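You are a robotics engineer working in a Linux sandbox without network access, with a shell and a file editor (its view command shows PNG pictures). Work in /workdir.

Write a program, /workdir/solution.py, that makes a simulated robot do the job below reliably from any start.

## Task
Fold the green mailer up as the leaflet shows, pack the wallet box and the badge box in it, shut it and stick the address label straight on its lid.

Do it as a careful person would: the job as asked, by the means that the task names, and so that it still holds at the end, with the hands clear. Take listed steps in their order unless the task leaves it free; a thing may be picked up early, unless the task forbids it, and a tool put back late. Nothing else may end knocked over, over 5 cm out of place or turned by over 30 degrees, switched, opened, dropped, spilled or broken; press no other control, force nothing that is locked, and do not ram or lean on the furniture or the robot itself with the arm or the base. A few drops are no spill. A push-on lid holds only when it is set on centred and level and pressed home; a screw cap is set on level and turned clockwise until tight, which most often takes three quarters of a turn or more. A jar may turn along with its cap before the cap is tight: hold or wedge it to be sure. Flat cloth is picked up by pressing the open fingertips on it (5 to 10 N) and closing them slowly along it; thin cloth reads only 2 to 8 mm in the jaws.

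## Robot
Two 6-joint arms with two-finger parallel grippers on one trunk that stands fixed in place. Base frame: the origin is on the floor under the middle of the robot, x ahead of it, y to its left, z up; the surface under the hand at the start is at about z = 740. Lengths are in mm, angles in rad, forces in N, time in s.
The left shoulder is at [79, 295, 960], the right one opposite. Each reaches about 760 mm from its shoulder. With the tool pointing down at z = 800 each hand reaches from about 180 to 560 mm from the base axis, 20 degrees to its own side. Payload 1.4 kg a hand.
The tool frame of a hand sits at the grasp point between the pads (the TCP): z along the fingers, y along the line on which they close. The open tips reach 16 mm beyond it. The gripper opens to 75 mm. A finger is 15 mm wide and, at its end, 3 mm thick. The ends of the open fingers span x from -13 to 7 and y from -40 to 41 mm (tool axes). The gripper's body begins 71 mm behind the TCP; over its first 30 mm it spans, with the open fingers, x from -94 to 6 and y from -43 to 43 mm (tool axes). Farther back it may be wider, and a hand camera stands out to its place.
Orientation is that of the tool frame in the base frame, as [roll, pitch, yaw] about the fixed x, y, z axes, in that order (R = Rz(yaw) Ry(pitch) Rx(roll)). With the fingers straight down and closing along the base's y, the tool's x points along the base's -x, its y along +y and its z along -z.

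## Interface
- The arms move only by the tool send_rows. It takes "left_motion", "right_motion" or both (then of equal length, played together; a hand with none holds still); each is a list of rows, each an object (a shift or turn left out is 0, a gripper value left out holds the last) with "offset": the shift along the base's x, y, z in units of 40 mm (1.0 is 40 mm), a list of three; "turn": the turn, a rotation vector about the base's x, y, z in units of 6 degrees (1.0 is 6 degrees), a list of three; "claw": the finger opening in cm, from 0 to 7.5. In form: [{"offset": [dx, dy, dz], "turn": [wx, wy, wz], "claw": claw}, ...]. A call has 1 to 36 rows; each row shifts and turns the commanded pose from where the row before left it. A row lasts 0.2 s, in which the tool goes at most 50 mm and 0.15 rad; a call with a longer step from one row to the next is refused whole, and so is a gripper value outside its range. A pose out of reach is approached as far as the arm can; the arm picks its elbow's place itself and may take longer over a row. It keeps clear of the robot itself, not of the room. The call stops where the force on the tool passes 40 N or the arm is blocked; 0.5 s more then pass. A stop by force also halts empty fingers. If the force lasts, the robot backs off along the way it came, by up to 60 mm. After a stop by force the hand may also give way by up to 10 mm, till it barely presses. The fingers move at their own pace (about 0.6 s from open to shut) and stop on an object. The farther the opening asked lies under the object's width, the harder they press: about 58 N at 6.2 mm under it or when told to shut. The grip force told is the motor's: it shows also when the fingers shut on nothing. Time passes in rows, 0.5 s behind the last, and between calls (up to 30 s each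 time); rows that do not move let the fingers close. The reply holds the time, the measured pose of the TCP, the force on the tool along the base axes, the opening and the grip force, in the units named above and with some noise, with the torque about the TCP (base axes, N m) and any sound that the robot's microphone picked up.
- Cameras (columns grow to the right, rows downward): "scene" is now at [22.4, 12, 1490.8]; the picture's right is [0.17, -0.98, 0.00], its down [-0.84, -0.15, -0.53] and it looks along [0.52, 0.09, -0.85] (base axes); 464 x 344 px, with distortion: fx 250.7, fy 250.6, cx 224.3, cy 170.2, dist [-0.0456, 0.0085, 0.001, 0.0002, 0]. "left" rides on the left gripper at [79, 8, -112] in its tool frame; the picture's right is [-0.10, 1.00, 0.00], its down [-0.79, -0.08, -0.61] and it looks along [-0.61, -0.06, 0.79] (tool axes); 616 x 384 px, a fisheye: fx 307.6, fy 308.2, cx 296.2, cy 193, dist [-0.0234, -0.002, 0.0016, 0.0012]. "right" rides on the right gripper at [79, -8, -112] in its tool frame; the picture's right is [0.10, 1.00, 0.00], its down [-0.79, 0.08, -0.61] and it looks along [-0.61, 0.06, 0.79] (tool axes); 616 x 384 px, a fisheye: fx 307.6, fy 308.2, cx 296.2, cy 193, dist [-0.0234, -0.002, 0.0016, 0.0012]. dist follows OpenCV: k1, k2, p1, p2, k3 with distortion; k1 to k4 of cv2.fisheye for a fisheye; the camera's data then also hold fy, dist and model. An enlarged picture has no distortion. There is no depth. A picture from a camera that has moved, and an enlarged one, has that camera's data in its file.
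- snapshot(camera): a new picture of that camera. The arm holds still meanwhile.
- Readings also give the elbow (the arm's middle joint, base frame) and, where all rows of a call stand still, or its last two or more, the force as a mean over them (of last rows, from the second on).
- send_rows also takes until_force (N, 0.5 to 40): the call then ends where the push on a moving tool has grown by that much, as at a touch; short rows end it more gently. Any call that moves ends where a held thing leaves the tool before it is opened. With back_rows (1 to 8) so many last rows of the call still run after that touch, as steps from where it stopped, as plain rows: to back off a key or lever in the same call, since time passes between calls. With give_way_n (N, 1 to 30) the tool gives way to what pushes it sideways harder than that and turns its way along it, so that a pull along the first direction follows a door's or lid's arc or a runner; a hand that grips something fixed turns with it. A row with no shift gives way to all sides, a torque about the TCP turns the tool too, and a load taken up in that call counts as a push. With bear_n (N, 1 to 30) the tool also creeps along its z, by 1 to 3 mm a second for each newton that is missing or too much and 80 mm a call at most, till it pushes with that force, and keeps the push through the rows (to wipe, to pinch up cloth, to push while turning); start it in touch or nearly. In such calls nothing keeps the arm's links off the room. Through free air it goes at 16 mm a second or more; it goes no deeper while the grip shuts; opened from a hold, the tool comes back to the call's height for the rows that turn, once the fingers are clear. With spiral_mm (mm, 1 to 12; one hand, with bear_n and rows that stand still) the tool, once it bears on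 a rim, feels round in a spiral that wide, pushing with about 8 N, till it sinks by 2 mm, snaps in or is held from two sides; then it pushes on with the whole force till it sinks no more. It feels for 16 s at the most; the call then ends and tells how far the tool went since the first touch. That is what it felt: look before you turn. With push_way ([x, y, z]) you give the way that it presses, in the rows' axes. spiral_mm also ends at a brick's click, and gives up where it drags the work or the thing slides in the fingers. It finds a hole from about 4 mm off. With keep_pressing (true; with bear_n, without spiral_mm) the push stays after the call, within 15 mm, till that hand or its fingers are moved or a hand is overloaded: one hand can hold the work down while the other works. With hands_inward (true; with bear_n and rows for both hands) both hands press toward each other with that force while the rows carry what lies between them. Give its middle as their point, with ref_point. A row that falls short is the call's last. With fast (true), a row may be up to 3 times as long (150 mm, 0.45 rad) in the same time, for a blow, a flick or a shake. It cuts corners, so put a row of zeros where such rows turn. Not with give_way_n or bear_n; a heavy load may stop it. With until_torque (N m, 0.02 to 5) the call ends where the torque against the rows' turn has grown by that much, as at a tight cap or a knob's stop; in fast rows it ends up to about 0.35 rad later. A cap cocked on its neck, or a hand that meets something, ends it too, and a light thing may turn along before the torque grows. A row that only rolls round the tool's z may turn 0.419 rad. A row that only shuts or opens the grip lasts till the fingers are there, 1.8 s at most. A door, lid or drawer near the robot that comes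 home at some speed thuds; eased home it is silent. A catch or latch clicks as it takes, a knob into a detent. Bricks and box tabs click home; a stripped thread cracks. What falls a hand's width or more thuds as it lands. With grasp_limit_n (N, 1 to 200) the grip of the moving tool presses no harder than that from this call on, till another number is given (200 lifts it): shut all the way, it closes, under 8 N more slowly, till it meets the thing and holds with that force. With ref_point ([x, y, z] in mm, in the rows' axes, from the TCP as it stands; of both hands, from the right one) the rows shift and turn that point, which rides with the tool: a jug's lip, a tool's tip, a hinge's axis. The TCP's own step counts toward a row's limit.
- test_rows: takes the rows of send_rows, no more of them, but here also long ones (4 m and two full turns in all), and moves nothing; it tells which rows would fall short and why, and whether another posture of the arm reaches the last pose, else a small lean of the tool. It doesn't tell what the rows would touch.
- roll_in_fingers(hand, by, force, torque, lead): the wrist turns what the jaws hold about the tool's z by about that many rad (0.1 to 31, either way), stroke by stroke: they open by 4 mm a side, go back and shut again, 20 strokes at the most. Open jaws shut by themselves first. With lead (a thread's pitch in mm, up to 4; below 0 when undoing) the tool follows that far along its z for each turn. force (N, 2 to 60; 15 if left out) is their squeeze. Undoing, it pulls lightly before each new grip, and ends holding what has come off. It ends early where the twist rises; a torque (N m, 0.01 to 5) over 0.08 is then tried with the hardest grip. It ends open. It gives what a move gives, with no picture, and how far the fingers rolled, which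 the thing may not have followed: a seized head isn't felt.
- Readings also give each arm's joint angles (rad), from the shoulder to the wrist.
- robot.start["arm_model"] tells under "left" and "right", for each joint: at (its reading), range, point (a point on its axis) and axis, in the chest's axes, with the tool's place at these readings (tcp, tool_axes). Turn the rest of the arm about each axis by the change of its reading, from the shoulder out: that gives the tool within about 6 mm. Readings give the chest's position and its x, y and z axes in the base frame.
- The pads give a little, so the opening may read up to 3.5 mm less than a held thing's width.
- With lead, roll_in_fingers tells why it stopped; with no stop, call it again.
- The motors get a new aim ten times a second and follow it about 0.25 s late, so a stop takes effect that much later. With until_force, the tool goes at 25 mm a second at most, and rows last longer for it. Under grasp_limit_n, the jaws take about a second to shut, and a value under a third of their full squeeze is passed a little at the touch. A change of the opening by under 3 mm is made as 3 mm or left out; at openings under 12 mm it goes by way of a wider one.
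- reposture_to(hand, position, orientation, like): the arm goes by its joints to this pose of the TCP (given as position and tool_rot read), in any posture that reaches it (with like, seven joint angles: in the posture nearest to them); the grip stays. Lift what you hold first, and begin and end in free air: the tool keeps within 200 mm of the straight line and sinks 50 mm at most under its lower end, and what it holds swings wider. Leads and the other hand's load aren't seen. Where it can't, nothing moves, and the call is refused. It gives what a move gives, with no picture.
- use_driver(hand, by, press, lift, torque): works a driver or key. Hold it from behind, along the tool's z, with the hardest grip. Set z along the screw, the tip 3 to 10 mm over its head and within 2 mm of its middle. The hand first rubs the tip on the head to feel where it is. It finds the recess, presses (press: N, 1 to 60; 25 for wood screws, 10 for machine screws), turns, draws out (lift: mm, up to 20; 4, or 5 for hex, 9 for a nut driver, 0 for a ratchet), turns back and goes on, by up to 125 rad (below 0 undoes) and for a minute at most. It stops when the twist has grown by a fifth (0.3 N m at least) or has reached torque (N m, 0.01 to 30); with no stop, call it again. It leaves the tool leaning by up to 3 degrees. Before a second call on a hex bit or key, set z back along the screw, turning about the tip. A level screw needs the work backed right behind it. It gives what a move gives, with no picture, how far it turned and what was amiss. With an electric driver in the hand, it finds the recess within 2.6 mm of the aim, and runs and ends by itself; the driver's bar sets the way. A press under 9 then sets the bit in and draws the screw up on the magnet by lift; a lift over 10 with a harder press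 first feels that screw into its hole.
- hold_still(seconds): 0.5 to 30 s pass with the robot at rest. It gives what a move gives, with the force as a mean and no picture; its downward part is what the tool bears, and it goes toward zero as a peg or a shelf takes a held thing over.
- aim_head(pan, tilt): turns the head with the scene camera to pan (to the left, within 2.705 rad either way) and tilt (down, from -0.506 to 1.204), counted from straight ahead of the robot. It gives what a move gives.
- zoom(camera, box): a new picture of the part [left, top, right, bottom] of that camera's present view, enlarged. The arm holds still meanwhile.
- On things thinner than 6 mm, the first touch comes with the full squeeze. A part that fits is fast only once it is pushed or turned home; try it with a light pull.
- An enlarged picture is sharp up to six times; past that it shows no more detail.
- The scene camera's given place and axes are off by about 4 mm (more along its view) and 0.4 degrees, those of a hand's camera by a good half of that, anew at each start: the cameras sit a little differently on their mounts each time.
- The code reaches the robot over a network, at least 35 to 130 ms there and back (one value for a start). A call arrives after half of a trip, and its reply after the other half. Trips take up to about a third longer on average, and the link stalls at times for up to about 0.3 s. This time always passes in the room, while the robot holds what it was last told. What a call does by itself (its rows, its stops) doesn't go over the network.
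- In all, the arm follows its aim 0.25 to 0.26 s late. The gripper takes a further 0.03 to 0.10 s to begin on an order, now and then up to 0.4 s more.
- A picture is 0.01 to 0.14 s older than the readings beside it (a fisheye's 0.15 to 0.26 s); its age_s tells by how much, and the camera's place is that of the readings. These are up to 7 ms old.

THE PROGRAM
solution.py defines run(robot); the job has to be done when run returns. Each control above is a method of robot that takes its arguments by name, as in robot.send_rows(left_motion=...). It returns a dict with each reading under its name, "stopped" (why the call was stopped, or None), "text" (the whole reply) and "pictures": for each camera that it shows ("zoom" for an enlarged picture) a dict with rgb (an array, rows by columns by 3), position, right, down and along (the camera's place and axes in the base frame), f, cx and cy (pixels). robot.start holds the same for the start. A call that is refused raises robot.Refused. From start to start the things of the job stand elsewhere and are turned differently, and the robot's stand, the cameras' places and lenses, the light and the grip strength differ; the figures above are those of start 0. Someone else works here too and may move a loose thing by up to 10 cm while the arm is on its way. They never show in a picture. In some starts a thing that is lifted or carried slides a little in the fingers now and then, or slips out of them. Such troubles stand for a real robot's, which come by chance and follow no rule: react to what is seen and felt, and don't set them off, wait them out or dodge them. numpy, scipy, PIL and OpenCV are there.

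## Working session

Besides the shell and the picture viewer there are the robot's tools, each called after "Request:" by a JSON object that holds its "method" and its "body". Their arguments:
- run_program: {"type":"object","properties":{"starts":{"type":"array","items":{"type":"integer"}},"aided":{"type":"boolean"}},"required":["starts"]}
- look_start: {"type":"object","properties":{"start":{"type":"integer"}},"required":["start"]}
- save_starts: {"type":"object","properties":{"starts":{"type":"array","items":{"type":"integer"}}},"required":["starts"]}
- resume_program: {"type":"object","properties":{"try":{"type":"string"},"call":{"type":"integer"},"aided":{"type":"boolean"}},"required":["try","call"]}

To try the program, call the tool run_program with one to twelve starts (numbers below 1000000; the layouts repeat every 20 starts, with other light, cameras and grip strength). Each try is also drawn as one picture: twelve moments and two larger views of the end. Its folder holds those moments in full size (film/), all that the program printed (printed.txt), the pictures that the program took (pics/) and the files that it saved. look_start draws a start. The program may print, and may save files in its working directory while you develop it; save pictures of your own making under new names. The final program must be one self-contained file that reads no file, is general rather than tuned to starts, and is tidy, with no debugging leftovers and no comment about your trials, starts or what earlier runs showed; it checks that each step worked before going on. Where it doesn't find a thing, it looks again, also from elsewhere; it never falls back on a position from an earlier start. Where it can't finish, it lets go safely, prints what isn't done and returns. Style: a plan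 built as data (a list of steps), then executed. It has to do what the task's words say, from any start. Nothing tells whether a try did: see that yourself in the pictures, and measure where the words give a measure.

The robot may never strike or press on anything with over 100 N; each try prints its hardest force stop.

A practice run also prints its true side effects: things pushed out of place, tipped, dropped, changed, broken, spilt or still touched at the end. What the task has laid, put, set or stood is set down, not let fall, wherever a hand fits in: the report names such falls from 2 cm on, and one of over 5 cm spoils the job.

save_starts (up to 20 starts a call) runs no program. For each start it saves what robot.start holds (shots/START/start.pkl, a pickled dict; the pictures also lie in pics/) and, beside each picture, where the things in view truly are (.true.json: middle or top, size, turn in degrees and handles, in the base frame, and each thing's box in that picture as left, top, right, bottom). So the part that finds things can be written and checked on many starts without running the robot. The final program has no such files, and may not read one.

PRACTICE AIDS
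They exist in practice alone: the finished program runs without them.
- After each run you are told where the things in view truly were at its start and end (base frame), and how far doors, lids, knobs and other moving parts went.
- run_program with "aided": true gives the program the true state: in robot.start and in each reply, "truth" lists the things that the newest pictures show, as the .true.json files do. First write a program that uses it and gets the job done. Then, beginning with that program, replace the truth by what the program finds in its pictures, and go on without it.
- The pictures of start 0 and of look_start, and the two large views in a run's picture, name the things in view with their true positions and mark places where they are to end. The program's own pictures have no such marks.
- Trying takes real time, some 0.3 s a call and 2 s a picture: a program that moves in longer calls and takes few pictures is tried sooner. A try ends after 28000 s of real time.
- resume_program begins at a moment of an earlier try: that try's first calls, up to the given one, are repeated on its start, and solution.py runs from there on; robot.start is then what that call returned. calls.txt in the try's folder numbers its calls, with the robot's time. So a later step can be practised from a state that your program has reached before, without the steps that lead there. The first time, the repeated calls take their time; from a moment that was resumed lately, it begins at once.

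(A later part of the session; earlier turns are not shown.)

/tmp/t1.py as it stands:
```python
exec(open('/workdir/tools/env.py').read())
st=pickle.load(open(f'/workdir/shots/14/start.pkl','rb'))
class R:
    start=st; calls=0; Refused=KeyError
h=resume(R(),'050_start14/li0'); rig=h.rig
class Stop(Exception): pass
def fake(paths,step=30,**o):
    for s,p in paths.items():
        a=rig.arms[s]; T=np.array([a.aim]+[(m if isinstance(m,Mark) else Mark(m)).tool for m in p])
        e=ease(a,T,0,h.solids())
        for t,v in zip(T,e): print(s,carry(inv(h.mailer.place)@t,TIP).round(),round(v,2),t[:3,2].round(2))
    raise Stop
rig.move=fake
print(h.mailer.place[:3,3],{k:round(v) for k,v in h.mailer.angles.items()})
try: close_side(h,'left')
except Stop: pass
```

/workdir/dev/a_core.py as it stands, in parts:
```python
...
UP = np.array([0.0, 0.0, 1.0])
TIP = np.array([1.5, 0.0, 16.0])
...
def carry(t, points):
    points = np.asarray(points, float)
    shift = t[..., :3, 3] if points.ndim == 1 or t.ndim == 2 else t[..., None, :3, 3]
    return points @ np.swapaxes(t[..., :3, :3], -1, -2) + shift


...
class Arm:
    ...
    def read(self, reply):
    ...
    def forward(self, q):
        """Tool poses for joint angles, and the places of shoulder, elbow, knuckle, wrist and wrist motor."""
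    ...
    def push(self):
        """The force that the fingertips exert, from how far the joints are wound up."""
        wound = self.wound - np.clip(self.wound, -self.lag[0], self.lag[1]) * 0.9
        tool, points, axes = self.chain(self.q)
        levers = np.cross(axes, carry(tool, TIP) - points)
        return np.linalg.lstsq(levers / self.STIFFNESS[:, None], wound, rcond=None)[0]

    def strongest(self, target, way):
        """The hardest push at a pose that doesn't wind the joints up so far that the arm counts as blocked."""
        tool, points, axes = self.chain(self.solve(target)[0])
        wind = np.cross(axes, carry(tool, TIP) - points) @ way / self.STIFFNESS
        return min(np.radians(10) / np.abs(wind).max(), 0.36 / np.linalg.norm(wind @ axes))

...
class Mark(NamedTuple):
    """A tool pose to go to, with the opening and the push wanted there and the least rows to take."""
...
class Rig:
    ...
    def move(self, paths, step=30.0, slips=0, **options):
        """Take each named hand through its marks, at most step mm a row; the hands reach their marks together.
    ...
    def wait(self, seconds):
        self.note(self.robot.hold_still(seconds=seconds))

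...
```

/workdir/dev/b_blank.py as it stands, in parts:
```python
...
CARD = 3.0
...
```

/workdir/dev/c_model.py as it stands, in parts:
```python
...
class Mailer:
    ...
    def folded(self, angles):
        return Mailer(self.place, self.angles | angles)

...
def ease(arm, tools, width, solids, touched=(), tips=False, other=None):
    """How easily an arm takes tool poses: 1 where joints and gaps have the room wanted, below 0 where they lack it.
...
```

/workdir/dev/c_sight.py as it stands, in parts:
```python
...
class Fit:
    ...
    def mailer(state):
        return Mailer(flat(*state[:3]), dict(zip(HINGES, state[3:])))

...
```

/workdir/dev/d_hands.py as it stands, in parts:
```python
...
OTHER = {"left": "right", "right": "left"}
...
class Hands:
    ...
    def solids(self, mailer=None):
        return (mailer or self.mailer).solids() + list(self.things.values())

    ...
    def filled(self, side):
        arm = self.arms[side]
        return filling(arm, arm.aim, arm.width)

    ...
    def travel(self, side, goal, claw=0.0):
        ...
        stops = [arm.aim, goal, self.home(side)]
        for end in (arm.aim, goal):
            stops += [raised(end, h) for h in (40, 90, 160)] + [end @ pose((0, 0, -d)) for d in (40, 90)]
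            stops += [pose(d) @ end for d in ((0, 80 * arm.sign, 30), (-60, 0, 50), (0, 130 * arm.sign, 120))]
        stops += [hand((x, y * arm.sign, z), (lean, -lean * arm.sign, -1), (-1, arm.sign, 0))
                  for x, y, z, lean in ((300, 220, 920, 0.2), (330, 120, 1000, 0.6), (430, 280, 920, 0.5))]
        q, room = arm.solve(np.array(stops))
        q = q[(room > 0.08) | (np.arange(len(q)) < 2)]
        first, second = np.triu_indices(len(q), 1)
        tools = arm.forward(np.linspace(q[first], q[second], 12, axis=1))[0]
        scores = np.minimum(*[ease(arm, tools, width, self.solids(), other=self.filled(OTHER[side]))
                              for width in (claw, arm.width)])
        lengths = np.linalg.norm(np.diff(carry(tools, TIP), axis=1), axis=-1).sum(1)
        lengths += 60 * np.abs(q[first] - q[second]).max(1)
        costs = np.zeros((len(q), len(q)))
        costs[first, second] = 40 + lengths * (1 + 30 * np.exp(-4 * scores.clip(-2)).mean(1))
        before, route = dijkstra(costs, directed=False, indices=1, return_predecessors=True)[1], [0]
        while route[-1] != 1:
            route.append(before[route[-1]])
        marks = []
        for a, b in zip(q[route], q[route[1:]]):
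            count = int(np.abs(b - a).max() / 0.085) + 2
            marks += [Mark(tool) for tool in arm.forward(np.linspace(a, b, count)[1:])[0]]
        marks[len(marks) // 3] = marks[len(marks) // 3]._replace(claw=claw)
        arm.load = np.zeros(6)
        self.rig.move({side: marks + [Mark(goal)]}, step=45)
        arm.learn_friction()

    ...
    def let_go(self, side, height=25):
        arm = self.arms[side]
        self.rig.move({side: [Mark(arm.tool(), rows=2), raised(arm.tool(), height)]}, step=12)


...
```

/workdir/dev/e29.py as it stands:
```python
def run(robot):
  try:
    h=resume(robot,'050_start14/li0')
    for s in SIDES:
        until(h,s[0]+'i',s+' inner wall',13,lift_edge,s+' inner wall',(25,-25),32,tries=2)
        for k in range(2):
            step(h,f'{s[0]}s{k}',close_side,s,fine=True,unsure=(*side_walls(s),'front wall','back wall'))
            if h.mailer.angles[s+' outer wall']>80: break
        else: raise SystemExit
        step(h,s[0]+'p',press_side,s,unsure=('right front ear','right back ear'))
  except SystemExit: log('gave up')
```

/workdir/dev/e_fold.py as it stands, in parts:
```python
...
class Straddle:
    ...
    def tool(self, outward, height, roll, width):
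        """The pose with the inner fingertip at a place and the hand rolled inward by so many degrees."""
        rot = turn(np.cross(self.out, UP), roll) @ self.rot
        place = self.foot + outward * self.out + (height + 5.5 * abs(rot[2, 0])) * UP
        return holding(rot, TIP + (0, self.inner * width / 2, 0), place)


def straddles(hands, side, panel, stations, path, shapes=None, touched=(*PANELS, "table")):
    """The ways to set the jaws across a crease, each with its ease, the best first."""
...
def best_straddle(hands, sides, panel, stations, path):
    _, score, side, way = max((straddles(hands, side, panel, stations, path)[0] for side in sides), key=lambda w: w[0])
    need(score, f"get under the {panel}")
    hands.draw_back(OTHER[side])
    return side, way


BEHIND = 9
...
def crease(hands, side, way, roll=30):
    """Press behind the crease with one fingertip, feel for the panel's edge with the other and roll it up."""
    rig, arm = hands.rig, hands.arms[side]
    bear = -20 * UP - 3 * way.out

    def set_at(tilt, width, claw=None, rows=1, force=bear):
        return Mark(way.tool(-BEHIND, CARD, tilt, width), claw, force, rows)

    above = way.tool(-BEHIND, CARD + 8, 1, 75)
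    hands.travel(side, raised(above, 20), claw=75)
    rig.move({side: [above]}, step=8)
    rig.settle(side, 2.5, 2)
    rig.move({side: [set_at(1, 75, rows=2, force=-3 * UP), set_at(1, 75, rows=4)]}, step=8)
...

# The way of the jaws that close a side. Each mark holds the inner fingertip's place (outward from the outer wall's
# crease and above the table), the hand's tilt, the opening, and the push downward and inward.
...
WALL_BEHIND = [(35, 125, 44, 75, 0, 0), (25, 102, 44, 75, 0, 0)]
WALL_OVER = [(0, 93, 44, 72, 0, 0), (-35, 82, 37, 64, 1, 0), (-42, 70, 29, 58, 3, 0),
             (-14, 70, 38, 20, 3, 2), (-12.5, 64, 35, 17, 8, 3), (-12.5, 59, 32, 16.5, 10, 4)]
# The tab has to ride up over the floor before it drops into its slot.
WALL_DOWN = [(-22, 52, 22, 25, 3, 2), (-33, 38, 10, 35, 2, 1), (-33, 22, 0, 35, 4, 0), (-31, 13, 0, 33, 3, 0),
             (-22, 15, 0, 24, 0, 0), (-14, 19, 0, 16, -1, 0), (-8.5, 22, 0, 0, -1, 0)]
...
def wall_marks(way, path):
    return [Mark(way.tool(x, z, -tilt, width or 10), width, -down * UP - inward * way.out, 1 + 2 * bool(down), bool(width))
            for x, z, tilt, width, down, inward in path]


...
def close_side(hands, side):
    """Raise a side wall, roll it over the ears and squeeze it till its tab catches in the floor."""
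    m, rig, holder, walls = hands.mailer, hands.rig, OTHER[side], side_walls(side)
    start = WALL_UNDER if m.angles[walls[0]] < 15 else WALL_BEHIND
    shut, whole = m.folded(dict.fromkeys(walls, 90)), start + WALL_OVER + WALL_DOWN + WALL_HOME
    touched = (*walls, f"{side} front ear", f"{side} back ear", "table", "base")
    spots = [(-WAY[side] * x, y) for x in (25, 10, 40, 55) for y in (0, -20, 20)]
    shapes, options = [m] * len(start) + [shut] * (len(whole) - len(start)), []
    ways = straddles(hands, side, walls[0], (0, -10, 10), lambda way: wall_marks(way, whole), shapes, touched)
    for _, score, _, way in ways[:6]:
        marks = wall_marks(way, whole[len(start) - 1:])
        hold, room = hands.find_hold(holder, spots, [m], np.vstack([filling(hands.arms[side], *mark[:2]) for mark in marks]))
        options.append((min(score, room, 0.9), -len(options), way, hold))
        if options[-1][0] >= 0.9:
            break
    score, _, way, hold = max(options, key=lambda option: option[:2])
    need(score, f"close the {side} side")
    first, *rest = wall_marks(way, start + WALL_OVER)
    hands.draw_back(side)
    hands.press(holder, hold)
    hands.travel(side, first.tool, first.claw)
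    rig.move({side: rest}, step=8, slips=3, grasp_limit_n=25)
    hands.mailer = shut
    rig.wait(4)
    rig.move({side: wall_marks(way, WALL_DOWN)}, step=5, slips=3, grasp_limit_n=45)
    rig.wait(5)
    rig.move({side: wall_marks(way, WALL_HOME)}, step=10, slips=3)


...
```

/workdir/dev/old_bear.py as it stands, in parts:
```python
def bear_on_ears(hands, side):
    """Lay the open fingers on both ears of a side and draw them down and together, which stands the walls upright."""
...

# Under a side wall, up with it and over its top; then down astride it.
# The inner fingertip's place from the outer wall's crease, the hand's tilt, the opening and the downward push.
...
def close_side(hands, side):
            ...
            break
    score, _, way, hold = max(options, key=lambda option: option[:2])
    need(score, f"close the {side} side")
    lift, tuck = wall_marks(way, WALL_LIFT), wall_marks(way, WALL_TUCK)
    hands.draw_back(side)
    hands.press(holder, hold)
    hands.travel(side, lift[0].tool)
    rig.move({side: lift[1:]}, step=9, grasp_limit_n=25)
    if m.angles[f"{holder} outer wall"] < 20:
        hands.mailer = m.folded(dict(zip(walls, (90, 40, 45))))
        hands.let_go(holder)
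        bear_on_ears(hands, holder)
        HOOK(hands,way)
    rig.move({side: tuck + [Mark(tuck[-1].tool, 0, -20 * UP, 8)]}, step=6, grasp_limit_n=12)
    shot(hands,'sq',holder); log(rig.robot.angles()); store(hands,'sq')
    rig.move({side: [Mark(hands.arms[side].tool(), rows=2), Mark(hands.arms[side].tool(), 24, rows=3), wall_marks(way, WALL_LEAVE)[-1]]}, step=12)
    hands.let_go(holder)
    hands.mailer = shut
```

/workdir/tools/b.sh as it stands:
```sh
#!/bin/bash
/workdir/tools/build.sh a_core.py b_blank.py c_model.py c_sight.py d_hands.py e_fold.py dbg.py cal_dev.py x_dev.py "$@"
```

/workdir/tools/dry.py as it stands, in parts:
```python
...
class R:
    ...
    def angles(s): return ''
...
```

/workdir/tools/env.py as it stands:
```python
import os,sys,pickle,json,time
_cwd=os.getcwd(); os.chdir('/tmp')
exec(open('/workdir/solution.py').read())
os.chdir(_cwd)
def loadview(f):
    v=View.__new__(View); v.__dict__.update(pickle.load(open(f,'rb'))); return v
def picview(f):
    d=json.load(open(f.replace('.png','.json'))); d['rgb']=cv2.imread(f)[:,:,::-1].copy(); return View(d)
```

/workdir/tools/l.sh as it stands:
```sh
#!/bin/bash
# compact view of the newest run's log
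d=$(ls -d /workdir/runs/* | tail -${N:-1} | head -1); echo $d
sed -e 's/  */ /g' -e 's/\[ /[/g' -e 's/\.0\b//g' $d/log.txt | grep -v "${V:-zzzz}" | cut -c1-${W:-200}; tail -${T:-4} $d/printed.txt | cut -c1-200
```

```bash
cd /workdir && python3 - <<'E'
s=open('/workdir/dev/d_hands.py').read()
a=s.index("        first, second = np.triu_indices(len(q), 1)"); b=s.index("        marks[len(marks) // 3]")
s=s[:a]+'''        solids, other = self.solids(), self.filled(OTHER[side])

        def toll(first, second, count):
            tools = arm.forward(np.linspace(q[first], q[second], count, axis=1))[0]
            scores = np.minimum(*[ease(arm, tools, width, solids, other=other) for width in (claw, arm.width)]).clip(-2)
            lengths = np.linalg.norm(np.diff(carry(tools, TIP), axis=1), axis=-1).sum(1)
            lengths += 60 * np.abs(q[first] - q[second]).max(1)
            narrows = (scores[:, [0, -1]].min(1) - scores.min(1)) * (scores.min(1) < 1.3)
            return 40 + lengths * (1 + 30 * np.exp(-4 * scores).mean(1)) + 1500 * narrows

        costs, checked = np.zeros((len(q), len(q))), set()
        costs[np.triu_indices(len(q), 1)] = toll(*np.triu_indices(len(q), 1), 7)
        while True:
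            before, route = dijkstra(costs, directed=False, indices=1, return_predecessors=True)[1], [0]
            while route[-1] != 1:
                route.append(before[route[-1]])
            fresh = {tuple(sorted(leg)) for leg in zip(route, route[1:])} - checked
            if not fresh:
                break
            checked |= fresh
            first, second = np.array(list(fresh)).T
            costs[first, second] = toll(first, second, 50)
        marks = []
        for a, b in zip(q[route], q[route[1:]]):
            count = int(np.abs(b - a).max() / 0.085) + 2
            marks += [Mark(tool) for tool in arm.forward(np.linspace(a, b, count)[1:])[0]]
            marks.append(marks[-1])
'''+s[b:]
s=s.replace("self.rig.move({side: marks + [Mark(goal)]}, step=45)","self.rig.move({side: marks}, step=45)")
open('/workdir/dev/d_hands.py','w').write(s)
s=open('/workdir/dev/e_fold.py').read()
old=open('/workdir/dev/old_bear.py').read()
bear=old[:old.index('# Under a side wall')]
s=s.replace("# The way of the jaws that close a side.",bear+"# The way of the jaws that close a side.")
s=s.replace('''WALL_OVER = [(0, 93, 44, 72, 0, 0), (-35, 82, 37, 64, 1, 0), (-42, 70, 29, 58, 3, 0),
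             (-14, 70, 38, 20, 3, 2), (-12.5, 64, 35, 17, 8, 3), (-12.5, 59, 32, 16.5, 10, 4)]''','''WALL_OVER = [(0, 93, 44, 72, 0, 0), (-35, 82, 37, 64, 1, 0), (-42, 70, 29, 58, 3, 0)]
WALL_ROLL = [(-14, 70, 38, 20, 3, 2), (-12.5, 64, 35, 17, 8, 3), (-12.5, 59, 32, 16.5, 10, 4)]''')
s=s.replace("start + WALL_OVER + WALL_DOWN","start + WALL_OVER + WALL_ROLL + WALL_DOWN")
s=s.replace('''    hands.mailer = shut
    rig.wait(4)
''','''    if m.angles[f"{holder} outer wall"] < 20:
        hands.mailer = m.folded(dict(zip(walls, (90, 40, 45))))
        hands.let_go(holder)
        bear_on_ears(hands, holder)
    rig.move({side: wall_marks(way, WALL_ROLL)}, step=5, slips=3)
    hands.mailer = hands.mailer.folded(dict.fromkeys(walls, 90))
    rig.wait(4)
''')
open('/workdir/dev/e_fold.py','w').write(s)
E
tools/b.sh e29.py; time python3 /tmp/t1.py
```

```text
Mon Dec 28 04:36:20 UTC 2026
[414.9   2.2 740. ] {'base': 0, 'front wall': 77, 'back wall': 67, 'lid': 0, 'flap': 4, 'left front ear': 81, 'left back ear': 77, 'left outer wall': -2, 'left wall top': 2, 'left inner wall': 16, 'left wing': 5, 'right front ear': 77, 'right back ear': 79, 'right outer wall': -3, 'right wall top': 1, 'right inner wall': 4, 'right wing': 2}
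right [ 418. -105.  220.] 1.15 [ 0. -0. -1.]
right [394. -79. 208.] 1.5 [ 0.1  0.  -1. ]
right [367. -56. 197.] 1.5 [ 0.1  0.1 -1. ]
right [337. -36. 187.] 1.5 [ 0.2  0.1 -1. ]
right [304. -19. 178.] 1.5 [ 0.2  0.2 -1. ]
right [269.  -6. 169.] 1.5 [ 0.2  0.2 -0.9]
right [232.   2. 162.] 1.5 [ 0.2  0.3 -0.9]
right [194.   7. 156.] 1.5 [ 0.2  0.4 -0.9]
right [155.   6. 151.] 1.5 [ 0.2  0.4 -0.9]
right [155.   6. 151.] 1.5 [ 0.2  0.4 -0.9]
right [134.  11. 132.] 1.5 [ 0.2  0.4 -0.9]
right [112.  14. 112.] 1.5 [ 0.2  0.4 -0.9]
right [90. 14. 92.] 1.5 [ 0.2  0.4 -0.9]
right [68. 11. 72.] 1.5 [ 0.2  0.4 -0.9]
right [46.  7. 52.] 1.5 [ 0.2  0.4 -0.9]
right [25.  0. 31.] 1.5 [ 0.2  0.4 -0.9]
right [25.  0. 31.] 1.5 [ 0.2  0.4 -0.9]
real	0m16.071s
user	0m13.624s
sys	0m5.414s
```

Request:
{"method": "resume_program", "body": {"try": "050_start14", "call": 230, "aided": true}}

```text
start 14: the program ran to its end; ended at 875 s after 66 calls; force stops 0; side effects: none; picture: runs/066_start14/film.png
truly, at the start (base frame, mm): green mailer middle [406.0, 57.0, 741.0], turned -88.0 degrees; wallet box middle [450.0, 349.0, 749.0], turned -94.0 degrees; green mailer inside top [410.0, 58.0, 743.0], turned -88.0 degrees; badge box middle [563.0, 351.0, 748.0], turned -160.0 degrees; address label middle [511.0, -311.0, 815.0], turned -75.0 degrees; green mailer right front ear middle [331.0, -48.0, 741.0], turned to -0.0 degrees (shut 90.0, open 0.0); green mailer front wall middle [326.0, 54.0, 741.0], turned to 0.0 degrees (shut 90.0, open 0.0); green mailer right outer wall middle [410.0, -56.0, 741.0], turned to -0.0 degrees (shut 90.0, open 0.0); green mailer right wall top middle [412.0, -88.0, 741.0], turned to -0.0 degrees (shut 90.0, open 0.0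); green mailer right inner wall middle [413.0, -120.0, 741.0], turned to -0.0 degrees (shut 90.0, open 0.0); green mailer right back ear middle [490.0, -42.0, 741.0], turned to 0.0 degrees (shut 90.0, open 0.0); green mailer left front ear middle [323.0, 157.0, 741.0], turned to -0.0 degrees (shut 90.0, open 0.0); green mailer back wall middle [487.0, 60.0, 741.0], turned to -0.0 degrees (shut 90.0, open 0.0); green mailer left outer wall middle [402.0, 170.0, 741.0], turned to -0.0 degrees (shut 90.0, open 0.0); green mailer left wall top middle [401.0, 203.0, 741.0], turned to -0.0 degrees (shut 90.0, open 0.0); green mailer right lid wing middle [570.0, -30.0, 741.0], turned to 0.0 degrees (shut 90.0, open 0.0)
truly, at the end (base frame, mm): green mailer middle [427.0, 17.0, 741.0], turned -99.0 degrees; wallet box middle [450.0, 349.0, 749.0], turned -94.0 degrees; green mailer inside top [431.0, 16.0, 743.0], turned -99.0 degrees; badge box middle [563.0, 351.0, 748.0], turned -160.0 degrees; address label middle [511.0, -311.0, 815.0], turned -75.0 degrees; label feeder middle [550.0, -301.0, 777.0], turned -75.0 degrees; green mailer right inner wall middle [401.0, -159.0, 742.0], turned to 0.4 degrees (shut 90.0, open 0.0); green mailer right wall top middle [406.0, -128.0, 742.0], turned to 1.0 degrees (shut 90.0, open 0.0); green mailer right lid wing middle [467.0, -84.0, 851.0], turned to 0.0 degrees (shut 90.0, open 0.0); green mailer left wall top middle [439.0, 96.0, 800.0], turned to 92.7 degrees (shut 90.0, open 0.0); green mailer left front ear middle [410.0, 100.0, 770.0], turned to 89.4 degrees (shut 90.0, open 0.0); green mailer left lid wing middle [494.0, 101.0, 851.0], turned to 2.8 degrees (shut 90.0, open 0.0); green mailer right front ear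 middle [382.0, -68.0, 770.0], turned to 61.5 degrees (shut 90.0, open 0.0); green mailer right outer wall middle [411.0, -95.0, 742.0], turned to 0.0 degrees (shut 90.0, open 0.0); green mailer left outer wall middle [440.0, 99.0, 771.0], turned to 89.5 degrees (shut 90.0, open 0.0); green mailer left inner wall middle [439.0, 92.0, 772.0], turned to 86.6 degrees (shut 90.0, open 0.0)
truly, parts that move: green mailer right front ear turns from 90 (shut) to 0 (open) degrees: -0 at the start, -0 to 78.1 on the way, 61.5 at the end; green mailer front wall turns from 90 (shut) to 0 (open) degrees: 0 at the start, 0 to 88.4 on the way, 88.4 at the end; green mailer right outer wall turns from 90 (shut) to 0 (open) degrees: -0 at the start, -0 to 5.4 on the way, 0 at the end; green mailer right wall top turns from 90 (shut) to 0 (open) degrees: -0 at the start, -0.5 to 1.1 on the way, 1 at the end; green mailer right inner wall turns from 90 (shut) to 0 (open) degrees: -0 at the start, -0 to 0.5 on the way, 0.4 at the end; green mailer right back ear turns from 90 (shut) to 0 (open) degrees: 0 at the start, 0 to 88.9 on the way, 63.9 at the end; green mailer left front ear turns from 90 (shut) to 0 (open) degrees: -0 at the start, -0 to 107 on the way, 89.4 at the end; green mailer back wall turns from 90 (shut) to 0 (open) degrees: -0 at the start, -0 to 89 on the way, 88.4 at the end
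```

```bash
cd /workdir && W=130 tools/l.sh
```

```text
/workdir/runs/066_start14
== ls0
 need close the left side 0.84 cpu 14.8
232 press r 31,-7,-1 m-6,7,7 f-2,1,-22 w0 BW=68 FW=77 LBE=75 LFE=77 M=[415,6,741]-92 RBE=79 RFE=76 RWT=-0 t0
234 close l -210,-2,5 m-3,2,1 f0,0,0 w0 LIW=15
235 close l -197,-1,3 m2,1,2 f0,0,0 w0 LIW=17 LOW=0 LWT=1
236 close l -189,1,18 m-1,-1,1 f0,0,0 w0 LIW=21 LOW=5 LWT=3
237 close l -183,1,37 m0,-1,1 f0,0,0 w0 LIW=23 LOW=12 LWT=5
238 close l -168,1,60 m2,-1,1 f0,0,0 w20 LIW=28 LOW=28 LWT=9
239 close l -148,2,70 m4,-2,0 f0,-1,0 w52 LIW=29 LOW=51
240 close l -110,4,74 m1,-4,-4 f0,0,0 w72 FW=76 LBE=84 LFE=86 LIW=27 LLW=2 LOW=79 LWT=8
241 close l -79,5,67 m5,-5,-2 f-1,-1,0 w64 LBE=100 LFE=107 LIW=36 LOW=94 LWT=15
242 close l -72,6,60 m6,-6,-1 f-2,-3,1 w60 LBE=99 LFE=105 LIW=42 LOW=93 LWT=33
 need stand the walls up 0.47 cpu 15.1
245 bear_ r 74,2,61 m-3,4,0 f-1,2,-8 w64 LBE=95 LFE=98 LOW=92 LWT=36 M=[414,5,741]-92 RBE=86 RWT=-0
246 bear_ r 74,-3,55 m-5,5,3 f-3,2,-12 w43 LFE=93 LOW=91 LWT=39 RBE=88 RFE=77
247 bear_ r 75,-2,49 m-7,2,3 f-5,2,-15 w25 LBE=89 LFE=90 LIW=41 LOW=90 LWT=40 M=[414,4,741]-92 RBE=87
248 close l -71,-1,66 m-6,1,1 f-1,-2,1 w29 LBE=90 LIW=35 LWT=35
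 ! 249 ['stopped in row 3 (left hand): the held thing left the tool; the commanded pose is now the measured one']
250 move l -74,0,61 m-4,0,1 f-4,-5,2 w16 LIW=30 LWT=58 M=[416,0,741]-93 RBE=79
250 move r 73,-2,49 m-5,2,3 f-4,2,-14 w24 
250 close l -74,0,61 m-4,0,1 f-4,-5,2 w16 
251 close l -73,0,57 m-5,0,1 f-1,-4,-3 w16 LIW=31 LWT=73
253 close l -67,-3,48 m-5,3,2 f0,0,-2 w25 LBE=89 LFE=89 LIW=35 LWT=90
254 close l -59,-7,32 m-8,7,7 f0,0,0 w35 FW=83 LIW=46 LOW=89 LWT=92 RFE=78
255 close l -64,-13,10 m-4,13,15 f0,0,-1 w35 LIW=67
256 close l -64,-8,7 m-5,8,10 f0,1,-2 w32 LWT=91
257 close l -68,-8,8 m-5,8,11 f0,-2,5 w23 LIW=82 LOW=88 LWT=84 M=[416,0,742]-93 ROW=2
 ! 258 ['stopped in row 3 (left hand): the held thing left the tool; the commanded pose is now the measured one']
259 move l -74,-1,21 m-3,1,2 f-1,0,2 w14 LIW=103 LOW=89 LWT=71 M=[420,3,748]-94 RBE=77 RFE=75 ROW=5 t5
259 move r 72,1,48 m-4,-1,4 f-3,2,-13 w25 
259 close l -74,-1,21 m-3,1,2 f-1,0,2 w14 
260 close l -80,-4,19 m0,4,7 f0,-2,4 w9 LIW=109 M=[419,7,747]-93 RBE=72 RFE=70 ROW=3 t4
262 close l -81,-5,14 m1,5,6 f0,1,-3 w9 FW=84 LIW=108 M=[418,8,744]-93 RBE=70 RFE=68 ROW=1 t1
263 close l -82,-5,9 m3,5,7 f-1,1,-5 w9 LWT=72 M=[418,8,741]-93 RBE=68 RFE=66 ROW=0 t0
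264 close l -84,-4,8 m5,4,8 f0,0,0 w27 FW=85 LIW=105 LWT=74 M=[417,8,742]-92 RBE=67
265 close l -85,-3,9 m6,3,8 f0,0,0 w27 LIW=104 RFE=65
266 close l -83,2,90 m4,-2,3 f0,-1,2 w27 LLW=2 M=[418,9,742]-92
267 clear l -84,-12,115 m1,-5,-2 f0,-1,1 w43 BW=88 t1
269 clear r 96,-1,64 m-5,1,5 f0,0,1 w40 BW=87 FW=83 LWT=75 M=[428,13,741]-96 RBE=63 RFE=61 RIW=0 RWT=0 t0
270 trave r 427,-108,213 m-9,3,7 f-1,-2,11 w0 LFE=89 LIW=104 LLW=2 LOW=89
SEEN FW=83? BW=85? LFE=81(89) LBE=77? LOW=90 LWT=96(75) LIW=85(104) LW=5 RFE=63 RBE=66? [429. 8.] -97 [428, 13, 741] -96 4s
saved ls0 at call 273
== lp
 need press the left side home 0.84 cpu 19.9
 ! 275 ['heard: click']
276 clear l -84,2,85 m0,-2,-1 f-1,0,0 w0 BW=88 FW=88 LBE=89 LIW=86 LWT=92
SEEN FW=88? BW=87? LFE=89 LBE=89? LOW=90 LWT=88(93) LIW=89 LW=5 RFE=61 RBE=64? RIW=4(0) [428. 9.] -97 [428, 13, 741] -96 4s
saved lp at call 278
== ri0
 need get under the right inner wall 1.24 cpu 23.9
280 creas l 179,-25,16 m-1,0,-1 f0,0,0 w75 RBE=63 RFE=61 RIW=0 ROW=0 RWT=0
 ! 281 ['stopped in row 6 (left hand): the arm was blocked (hand on something outside); the commanded pose is now the measured one
281 creas l 178,-24,7 m0,0,0 f0,0,0 w75 LIW=86 M=[428,13,742]-96 RWT=1
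TROUBLE a move was cut short: stopped in row 6 (left hand): the arm was blocked (hand on something outside); the commanded pose is
282 clear l 169,-52,18 m9,8,12 f0,0,2 w75 LFE=89 M=[428,14,741]-97
283 trave l -392,-195,211 m11,8,9 f2,2,7 w0 LLW=2 LOW=89 LWT=92
SEEN FW=88? BW=87? LFE=89 LBE=89? LOW=90 LWT=88(93) LIW=89 LW=5 RFE=61 RBE=64? [428. 10.] -98 [428, 14, 741] -97 3s
saved ri0 at call 286
== ri1
 need get under the right inner wall 1.24 cpu 27.6
288 creas l 180,-24,16 m-2,-1,-1 f0,0,0 w75 BW=88 FW=88 RBE=63
289 settl l 174,-27,11 m3,2,4 f0,0,0 w75 LIW=86
290 settl l 182,-22,19 m-4,-3,-4 f0,0,0 w75 
 ! 291 ['stopped in row 6 (left hand): the arm was blocked (hand on something outside); the commanded pose is now the measured one
291 creas l 177,-24,7 m0,0,0 f0,0,0 w75 LIW=86 M=[428,14,742]-97
TROUBLE a move was cut short: stopped in row 6 (left hand): the arm was blocked (hand on something outside); the commanded pose is
292 clear l 169,-52,17 m8,8,12 f0,0,2 w75 LFE=89 M=[427,17,741]-99
293 trave l -386,-198,213 m9,6,7 f2,2,6 w0 LLW=2 LOW=89 LWT=92
SEEN FW=88? BW=87? LFE=89 LBE=89? LOW=91 LWT=87(93) LIW=89 LW=5 RFE=62 RBE=64? [429. 13.] -99 [427, 17, 741] -99 3s
saved ri1 at call 296
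gave up
```

```bash
cd /workdir && python3 - <<'E'
s=open('/workdir/dev/e_fold.py').read()
s=s.replace('''    _, score, side, way = max((straddles(hands, side, panel, stations, path)[0] for side in sides), key=lambda w: w[0])
''','''    def merit(option):
        merit, _, side, way = option
        return merit + 2 * min(hands.arms[side].strongest(path(way)[1].tool, -UP) / 26, 1)

    _, score, side, way = max((option for side in sides for option in straddles(hands, side, panel, stations, path)[:12]), key=merit)
''')
s=s.replace("    bear = -20 * UP - 3 * way.out\n","    bear = -min(20, arm.strongest(way.tool(-BEHIND, CARD, 0, 75), -UP)) * UP - 3 * way.out\n")
open('/workdir/dev/e_fold.py','w').write(s)
E
sed -i "s#050_start14/li0#066_start14/lp#; s/for s in SIDES:/for s in SIDES[1:]:/" dev/e29.py; tools/b.sh e29.py
python3 tools/dry.py '
h=H(428,9,-97,back_wall=88,front_wall=88,left_outer_wall=90,left_wall_top=90,left_inner_wall=90,left_front_ear=90,left_back_ear=90,right_front_ear=62,right_back_ear=62)
for s in SIDES:
  for m,sc,side,w in straddles(h,s,"right inner wall",(25,-25),lambda w:crease_path(w,32))[:3]: print(side,round(m,2),round(sc,2),h.arms[s].strongest(crease_path(w)[1].tool,-UP))
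'
```

```text
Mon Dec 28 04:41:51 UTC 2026
left 1.56 1.23 19.464602113653473
left 1.07 0.68 17.1323057467509
left 1.04 0.52 23.18882741730841
right 1.56 1.23 15.400932957304034
right 1.07 0.68 12.581799289733999
right 1.04 0.52 21.29570603918527
```

Request:
{"method": "resume_program", "body": {"try": "066_start14", "call": 278, "aided": true}}

```text
start 14: the program ran to its end; ended at 869 s after 16 calls; force stops 0; side effects: none; picture: runs/067_start14/film.png
truly, at the start (base frame, mm): green mailer middle [406.0, 57.0, 741.0], turned -88.0 degrees; wallet box middle [450.0, 349.0, 749.0], turned -94.0 degrees; green mailer inside top [410.0, 58.0, 743.0], turned -88.0 degrees; badge box middle [563.0, 351.0, 748.0], turned -160.0 degrees; address label middle [511.0, -311.0, 815.0], turned -75.0 degrees; green mailer right front ear middle [331.0, -48.0, 741.0], turned to -0.0 degrees (shut 90.0, open 0.0); green mailer front wall middle [326.0, 54.0, 741.0], turned to 0.0 degrees (shut 90.0, open 0.0); green mailer right outer wall middle [410.0, -56.0, 741.0], turned to -0.0 degrees (shut 90.0, open 0.0); green mailer right wall top middle [412.0, -88.0, 741.0], turned to -0.0 degrees (shut 90.0, open 0.0); green mailer right inner wall middle [413.0, -120.0, 741.0], turned to -0.0 degrees (shut 90.0, open 0.0); green mailer right back ear middle [490.0, -42.0, 741.0], turned to 0.0 degrees (shut 90.0, open 0.0); green mailer left front ear middle [323.0, 157.0, 741.0], turned to -0.0 degrees (shut 90.0, open 0.0); green mailer back wall middle [487.0, 60.0, 741.0], turned to -0.0 degrees (shut 90.0, open 0.0); green mailer left outer wall middle [402.0, 170.0, 741.0], turned to -0.0 degrees (shut 90.0, open 0.0); green mailer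 left wall top middle [401.0, 203.0, 741.0], turned to -0.0 degrees (shut 90.0, open 0.0); green mailer right lid wing middle [570.0, -30.0, 741.0], turned to 0.0 degrees (shut 90.0, open 0.0)
truly, at the end (base frame, mm): green mailer middle [426.0, 17.0, 741.0], turned -99.0 degrees; wallet box middle [450.0, 349.0, 749.0], turned -94.0 degrees; green mailer inside top [430.0, 16.0, 743.0], turned -99.0 degrees; badge box middle [563.0, 351.0, 748.0], turned -160.0 degrees; address label middle [511.0, -311.0, 815.0], turned -75.0 degrees; label feeder middle [550.0, -301.0, 777.0], turned -75.0 degrees; green mailer right inner wall middle [398.0, -158.0, 742.0], turned to 0.4 degrees (shut 90.0, open 0.0); green mailer right wall top middle [403.0, -127.0, 742.0], turned to 0.5 degrees (shut 90.0, open 0.0); green mailer right lid wing middle [465.0, -84.0, 851.0], turned to 0.0 degrees (shut 90.0, open 0.0); green mailer left wall top middle [439.0, 96.0, 800.0], turned to 92.7 degrees (shut 90.0, open 0.0); green mailer left front ear middle [410.0, 101.0, 770.0], turned to 89.4 degrees (shut 90.0, open 0.0); green mailer left lid wing middle [494.0, 101.0, 851.0], turned to 2.8 degrees (shut 90.0, open 0.0); green mailer right outer wall middle [408.0, -95.0, 742.0], turned to 0.0 degrees (shut 90.0, open 0.0); green mailer right front ear middle [380.0, -67.0, 770.0], turned to 61.5 degrees (shut 90.0, open 0.0); green mailer left outer wall middle [439.0, 100.0, 771.0], turned to 89.5 degrees (shut 90.0, open 0.0); green mailer left inner wall middle [438.0, 92.0, 772.0], turned to 86.6 degrees (shut 90.0, open 0.0)
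truly, parts that move: green mailer right front ear turns from 90 (shut) to 0 (open) degrees: -0 at the start, -0 to 78.1 on the way, 61.5 at the end; green mailer front wall turns from 90 (shut) to 0 (open) degrees: 0 at the start, 0 to 88.4 on the way, 88.4 at the end; green mailer right outer wall turns from 90 (shut) to 0 (open) degrees: -0 at the start, -0 to 5.4 on the way, 0 at the end; green mailer right wall top turns from 90 (shut) to 0 (open) degrees: -0 at the start, -0.5 to 0.6 on the way, 0.5 at the end; green mailer right inner wall turns from 90 (shut) to 0 (open) degrees: -0 at the start, -0 to 0.5 on the way, 0.4 at the end; green mailer right back ear turns from 90 (shut) to 0 (open) degrees: 0 at the start, 0 to 88.9 on the way, 63.9 at the end; green mailer left front ear turns from 90 (shut) to 0 (open) degrees: -0 at the start, -0 to 107 on the way, 89.4 at the end; green mailer back wall turns from 90 (shut) to 0 (open) degrees: -0 at the start, -0 to 89 on the way, 88.4 at the end
```

```bash
cd /workdir && W=130 tools/l.sh
```

```text
/workdir/runs/067_start14
== ri0
 need get under the right inner wall 1.24 cpu 0.4
280 creas l 179,-25,16 m-2,0,-1 f0,0,0 w75 BW=88 FW=88 M=[428,13,741]-96 RBE=63 RFE=61 RIW=0 ROW=0 RWT=0 t0
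 ! 281 ['stopped in row 6 (left hand): the arm was blocked (hand on something outside); the commanded pose is now the measured one
281 creas l 178,-24,8 m0,0,0 f0,0,0 w75 LIW=86 M=[428,13,742]-96
TROUBLE a move was cut short: stopped in row 6 (left hand): the arm was blocked (hand on something outside); the commanded pose is
282 clear l 170,-50,19 m8,7,12 f0,0,2 w75 LFE=89 M=[428,14,741]-97
283 trave l -393,-195,211 m12,8,9 f2,2,8 w0 LLW=2 LOW=89 LWT=92
SEEN FW=88? BW=88? LFE=90 LBE=89? LOW=90 LWT=89(93) LIW=89 LW=4 RFE=61 RBE=64? [429. 10.] -98 [428, 14, 741] -97 3s
saved ri0 at call 286
== ri1
 need get under the right inner wall 1.24 cpu 3.6
288 creas l 178,-25,14 m0,0,1 f0,0,0 w75 BW=88 FW=88 RBE=63
 ! 289 ['stopped in row 6 (left hand): the arm was blocked (hand on something outside); the commanded pose is now the measured one
289 creas l 177,-24,8 m0,0,0 f0,0,0 w75 M=[428,14,742]-97
TROUBLE a move was cut short: stopped in row 6 (left hand): the arm was blocked (hand on something outside); the commanded pose is
290 clear l 167,-52,16 m10,8,14 f0,-1,2 w75 LFE=89 M=[426,17,741]-99
291 trave l -389,-197,217 m11,5,3 f1,2,3 w0 LLW=2 LOW=89 LWT=92
SEEN FW=88? BW=87? LFE=90 LBE=89? LOW=90 LWT=90 LIW=89 LW=4 RFE=60 RBE=64? [427. 13.] -100 [426, 17, 741] -99 3s
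saved ri1 at call 294
gave up
```

```bash
cd /workdir && grep -h "blocked" runs/067_start14/log.txt | head -2; python3 tools/dry.py '
def rep(h,s,tool,f,tag):
    a=h.arms[s]; q=a.solve(tool)[0]; t,p,ax=a.chain(q); w=np.cross(ax,carry(t,TIP)-p)@f/a.STIFFNESS
    d=gap(t,a.chain(q+w)[0]); print(tag,s,"wind",np.degrees(w).round(1),"gap",d[:3].round(),round(np.linalg.norm(d[:3])),round(np.linalg.norm(d[3:]),2),"q",np.degrees(q).round(), "tq",(w*a.STIFFNESS/1000).round(1))
h=H(428,9,-97,back_wall=88,front_wall=88,left_outer_wall=90,left_wall_top=90,left_inner_wall=90,left_front_ear=90,left_back_ear=90,right_front_ear=62,right_back_ear=62)
for s in SIDES:
  for m,sc,side,w in straddles(h,s,"right inner wall",(25,-25),lambda w:crease_path(w,32))[:2]: rep(h,s,crease_path(w)[1].tool,-19.5*UP-3*w.out,"ri")
m=h.mailer
tool=holding(m.place[:3,:3]@turn((0,1,0),-45)@pointing(face=(1,0,0)),(-12,0,7.5),Mailer(flat(402,-106,-98)).at("base",-78,0,62))
rep(h,"left",tool,-25*UP,"064 blocked"); rep(h,"left",tool,-20*UP,"064 ok")
h=H(414,2,-92,back_wall=78,front_wall=78,left_front_ear=78,left_back_ear=78,right_front_ear=78,right_back_ear=78)
s,w=best_straddle(h,SIDES,"left inner wall",(25,-25),lambda w:crease_path(w,32)); rep(h,s,crease_path(w)[1].tool,-20*UP-3*w.out,"li")
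h=H(364,25,-80)
s,w=best_straddle(h,SIDES,"left wing",(14,),lambda w:crease_path(w,40)); rep(h,s,crease_path(w)[1].tool,-20*UP-3*w.out,"wing")
s,w=best_straddle(h,SIDES,"front wall",(-30,30,-45,45),lambda w:crease_path(w,45)); rep(h,s,crease_path(w)[1].tool,-20*UP-3*w.out,"front")
'; grep -h "creas" runs/050_start14/log.txt | head -4 | cut -c1-100;  grep -h "creas" runs/041_start14/log.txt | head -4 | cut -c1-100
```

```text
   ! 281 ['stopped in row 6 (left hand): the arm was blocked (hand on something outside); the commanded pose is now the measured one']
TROUBLE a move was cut short: stopped in row 6 (left hand): the arm was blocked (hand on something outside); the commanded pose is now the measured one
ri left wind [-0.8  7.9  4.8 11.  -5.4 -0.5] gap [-58.  93. -95.] 145 0.43 q [ 63.  64.  63.  30. 124.  47.] tq [-1.1 11.   6.7  1.9 -0.9 -0.1]
ri left wind [-0.8  7.9  4.9 13.1 -7.3 -0.5] gap [ -60.  100. -103.] 156 0.47 q [ 65.  60.  75.  15. 132.  45.] tq [-1.1 11.   6.8  2.3 -1.3 -0.1]
ri right wind [ 0.7  4.3  2.5 10.3 -6.6  0.5] gap [-77. -19. -44.] 91 0.32 q [ 30.  24. 145. -23. 111.  32.] tq [ 0.9  6.   3.5  1.8 -1.2  0.1]
ri right wind [ 0.7  4.2  2.2 13.2 -8.2  0.5] gap [-81. -23. -54.] 100 0.37 q [ 34.  27. 152. -42. 119.  31.] tq [ 0.9  5.9  3.1  2.3 -1.4  0.1]
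064 blocked left wind [ 0.   8.   4.7 11.  20.6  0. ] gap [ -63.   80. -123.] 159 0.55 q [ 26.  45. 102.  14.  48. 117.] tq [ 0.  11.2  6.5  1.9  3.6  0. ]
064 ok left wind [ 0.   6.4  3.7  8.8 16.5  0. ] gap [ -47.   61. -103.] 128 0.44 q [ 26.  45. 102.  14.  48. 117.] tq [0.  9.  5.2 1.5 2.9 0. ]
li left wind [ 0.7  4.7  2.4 -0.8 -1.5  0.5] gap [-34.   2. -33.] 47 0.11 q [ 18.  35. 113.  22.  90.  16.] tq [ 1.   6.6  3.4 -0.1 -0.3  0.1]
wing left wind [ 0.9  6.4  3.6  7.5 -4.6  0.5] gap [-85.  10. -66.] 108 0.31 q [ 20.  44.  99.   9. 102.  28.] tq [ 1.3  8.9  5.   1.3 -0.8  0.1]
front left wind [-0.6  4.4  2.4  3.   2.9 -0.5] gap [-22.  44. -30.] 58 0.18 q [ 49.  26. 128.   6.  82. -30.] tq [-0.9  6.1  3.4  0.5  0.5 -0.1]
221 creas l -177,27,15 m0,-2,-1 f0,0,-1 w75 
222 creas l -179,15,2 m2,10,5 f2,1,-21 w74 LWT=0 M=[414,10,742]-92
223 creas l -174,15,1 m2,10,5 f1,1,-20 w63 LWT=1
224 creas l -175,15,1 m2,10,4 f2,0,-20 w62 
66 creas l -31,-81,13 m1,1,1 f0,0,-1 w75 
67 creas l -36,-83,3 m6,3,2 f1,2,-21 w74 M=[366,29,741]-80
68 creas l -36,-78,2 m6,2,2 f0,2,-18 w63 FW=0
69 creas l -35,-80,2 m5,5,2 f0,2,-16 w57 FW=1 M=[367,29,742]-80
```

```bash
cd /workdir && python3 - <<'E'
s=open('/workdir/dev/a_core.py').read()
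s=s.replace('''        wind = np.cross(axes, carry(tool, TIP) - points) @ way / self.STIFFNESS
        return min(np.radians(10) / np.abs(wind).max(), 0.36 / np.linalg.norm(wind @ axes))''','''        levers = np.cross(axes, carry(tool, TIP) - points)
        wind = levers @ way / self.STIFFNESS
        return min(112 / np.linalg.norm(wind @ levers), 0.38 / np.linalg.norm(wind @ axes))''')
open('/workdir/dev/a_core.py','w').write(s)
E
tools/b.sh e29.py
python3 tools/dry.py '
h=H(428,9,-97,back_wall=88,front_wall=88,left_outer_wall=90,left_wall_top=90,left_inner_wall=90,left_front_ear=90,left_back_ear=90,right_front_ear=62,right_back_ear=62)
s,w=best_straddle(h,SIDES,"right inner wall",(25,-25),lambda w:crease_path(w,32)); print(s,h.arms[s].strongest(crease_path(w)[1].tool,-UP))
'
```

```text
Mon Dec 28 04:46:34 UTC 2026
right 19.352777018184685
```

Request:
{"method": "resume_program", "body": {"try": "066_start14", "call": 278, "aided": true}}

```text
start 14: the program ran to its end; ended at 868 s after 14 calls; force stops 0; side effects: none; picture: runs/068_start14/film.png
truly, at the start (base frame, mm): green mailer middle [406.0, 57.0, 741.0], turned -88.0 degrees; wallet box middle [450.0, 349.0, 749.0], turned -94.0 degrees; green mailer inside top [410.0, 58.0, 743.0], turned -88.0 degrees; badge box middle [563.0, 351.0, 748.0], turned -160.0 degrees; address label middle [511.0, -311.0, 815.0], turned -75.0 degrees; green mailer right front ear middle [331.0, -48.0, 741.0], turned to -0.0 degrees (shut 90.0, open 0.0); green mailer front wall middle [326.0, 54.0, 741.0], turned to 0.0 degrees (shut 90.0, open 0.0); green mailer right outer wall middle [410.0, -56.0, 741.0], turned to -0.0 degrees (shut 90.0, open 0.0); green mailer right wall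 top middle [412.0, -88.0, 741.0], turned to -0.0 degrees (shut 90.0, open 0.0); green mailer right inner wall middle [413.0, -120.0, 741.0], turned to -0.0 degrees (shut 90.0, open 0.0); green mailer right back ear middle [490.0, -42.0, 741.0], turned to 0.0 degrees (shut 90.0, open 0.0); green mailer left front ear middle [323.0, 157.0, 741.0], turned to -0.0 degrees (shut 90.0, open 0.0); green mailer back wall middle [487.0, 60.0, 741.0], turned to -0.0 degrees (shut 90.0, open 0.0); green mailer left outer wall middle [402.0, 170.0, 741.0], turned to -0.0 degrees (shut 90.0, open 0.0); green mailer left wall top middle [401.0, 203.0, 741.0], turned to -0.0 degrees (shut 90.0, open 0.0); green mailer right lid wing middle [570.0, -30.0, 741.0], turned to 0.0 degrees (shut 90.0, open 0.0)
truly, at the end (base frame, mm): green mailer middle [429.0, 14.0, 742.0], turned -96.0 degrees; wallet box middle [450.0, 349.0, 749.0], turned -94.0 degrees; green mailer inside top [433.0, 13.0, 743.0], turned -96.0 degrees; badge box middle [563.0, 351.0, 748.0], turned -160.0 degrees; address label middle [511.0, -311.0, 815.0], turned -75.0 degrees; label feeder middle [550.0, -301.0, 777.0], turned -75.0 degrees; green mailer right inner wall middle [409.0, -163.0, 742.0], turned to 0.5 degrees (shut 90.0, open 0.0); green mailer right wall top middle [412.0, -131.0, 742.0], turned to 0.6 degrees (shut 90.0, open 0.0); green mailer right lid wing middle [472.0, -85.0, 851.0], turned to 0.0 degrees (shut 90.0, open 0.0); green mailer left lid wing middle [492.0, 101.0, 851.0], turned to 2.8 degrees (shut 90.0, open 0.0); green mailer left wall top middle [438.0, 94.0, 800.0], turned to 92.6 degrees (shut 90.0, open 0.0); green mailer right front ear middle [386.0, -73.0, 770.0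], turned to 61.5 degrees (shut 90.0, open 0.0); green mailer left outer wall middle [438.0, 97.0, 771.0], turned to 89.5 degrees (shut 90.0, open 0.0); green mailer right outer wall middle [416.0, -98.0, 742.0], turned to -0.0 degrees (shut 90.0, open 0.0); green mailer left inner wall middle [437.0, 90.0, 772.0], turned to 86.6 degrees (shut 90.0, open 0.0); green mailer right back ear middle [450.0, -79.0, 770.0], turned to 63.8 degrees (shut 90.0, open 0.0)
truly, parts that move: green mailer right front ear turns from 90 (shut) to 0 (open) degrees: -0 at the start, -0 to 61.5 on the way, 61.5 at the end; green mailer front wall turns from 90 (shut) to 0 (open) degrees: 0 at the start, 0 to 88.4 on the way, 88.4 at the end; green mailer right outer wall turns from 90 (shut) to 0 (open) degrees: -0 at the start, -0.1 to 0.6 on the way, -0 at the end; green mailer right wall top turns from 90 (shut) to 0 (open) degrees: -0 at the start, -0 to 0.6 on the way, 0.6 at the end; green mailer right inner wall turns from 90 (shut) to 0 (open) degrees: -0 at the start, -0 to 0.5 on the way, 0.5 at the end; green mailer right back ear turns from 90 (shut) to 0 (open) degrees: 0 at the start, 0 to 63.8 on the way, 63.8 at the end; green mailer left front ear turns from 90 (shut) to 0 (open) degrees: -0 at the start, -0 to -0 on the way, -0 at the end; green mailer back wall turns from 90 (shut) to 0 (open) degrees: -0 at the start, -0 to 88.4 on the way, 88.4 at the end
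```

```bash
cd /workdir && W=130 tools/l.sh
```

```text
/workdir/runs/068_start14
== ri0
 need get under the right inner wall 1.24 cpu 0.3
280 creas r 181,-26,13 m-3,1,2 f0,0,0 w75 BW=88 FW=88 M=[428,13,741]-96 RBE=63 RFE=61 RIW=0 ROW=0 RWT=0 t0
281 settl r 179,-27,13 m-1,2,2 f0,-1,2 w75 LIW=86
282 settl r 177,-24,16 m1,-1,-1 f0,-1,2 w75 
 ! 283 ["right hand out of reach, approached as far as the arm can: row 6 (row 6: the arm would meet the robot's body; short by 10
283 creas r 175,-36,2 m0,0,0 f0,0,0 w74 LIW=86 M=[428,13,742]-97
TROUBLE a move was cut short: out of reach
 ! 284 ["right hand out of reach, approached as far as the arm can: row 1 (row 1: the arm would meet the robot's body; short by 3 
284 clear r 175,-36,1 m0,0,0 f0,0,0 w74 
 ! 285 ["right hand out of reach, approached as far as the arm can: row 1 (row 1: the arm would meet the robot's body; short by 6 
285 clear r 175,-36,1 m0,0,0 f0,0,0 w74 
 ! 286 ["right hand out of reach, approached as far as the arm can: row 1 (row 1: the arm would meet the robot's body; short by 7 
286 clear r 175,-36,1 m0,0,0 f0,0,0 w74 
SEEN FW=89 BW=86 LFE=89? LBE=89? LOW=91? LWT=89? LIW=89 LW=7? RFE=61 RBE=62 ROW=60(-0) RWT=111(1) RIW=112(0) [429. 10.] -98 [429, 
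saved ri0 at call 289
== rs0
 need close the right side -0 cpu 13.1
TROUBLE there is no room to close the right side
SEEN FW=88? BW=88? LFE=89? LBE=89? LOW=91 LWT=89(93) LIW=89 LW=5 RFE=60 RBE=63 [430. 10.] -97 [429, 14, 742] -96 4s
saved rs0 at call 291
== rs1
 need close the right side -0 cpu 26.7
TROUBLE there is no room to close the right side
SEEN FW=88? BW=88? LFE=89? LBE=89? LOW=91 LWT=87(93) LIW=89 LW=5 RFE=60 RBE=63 [430. 10.] -97 [429, 14, 742] -96 4s
saved rs1 at call 292
gave up
```

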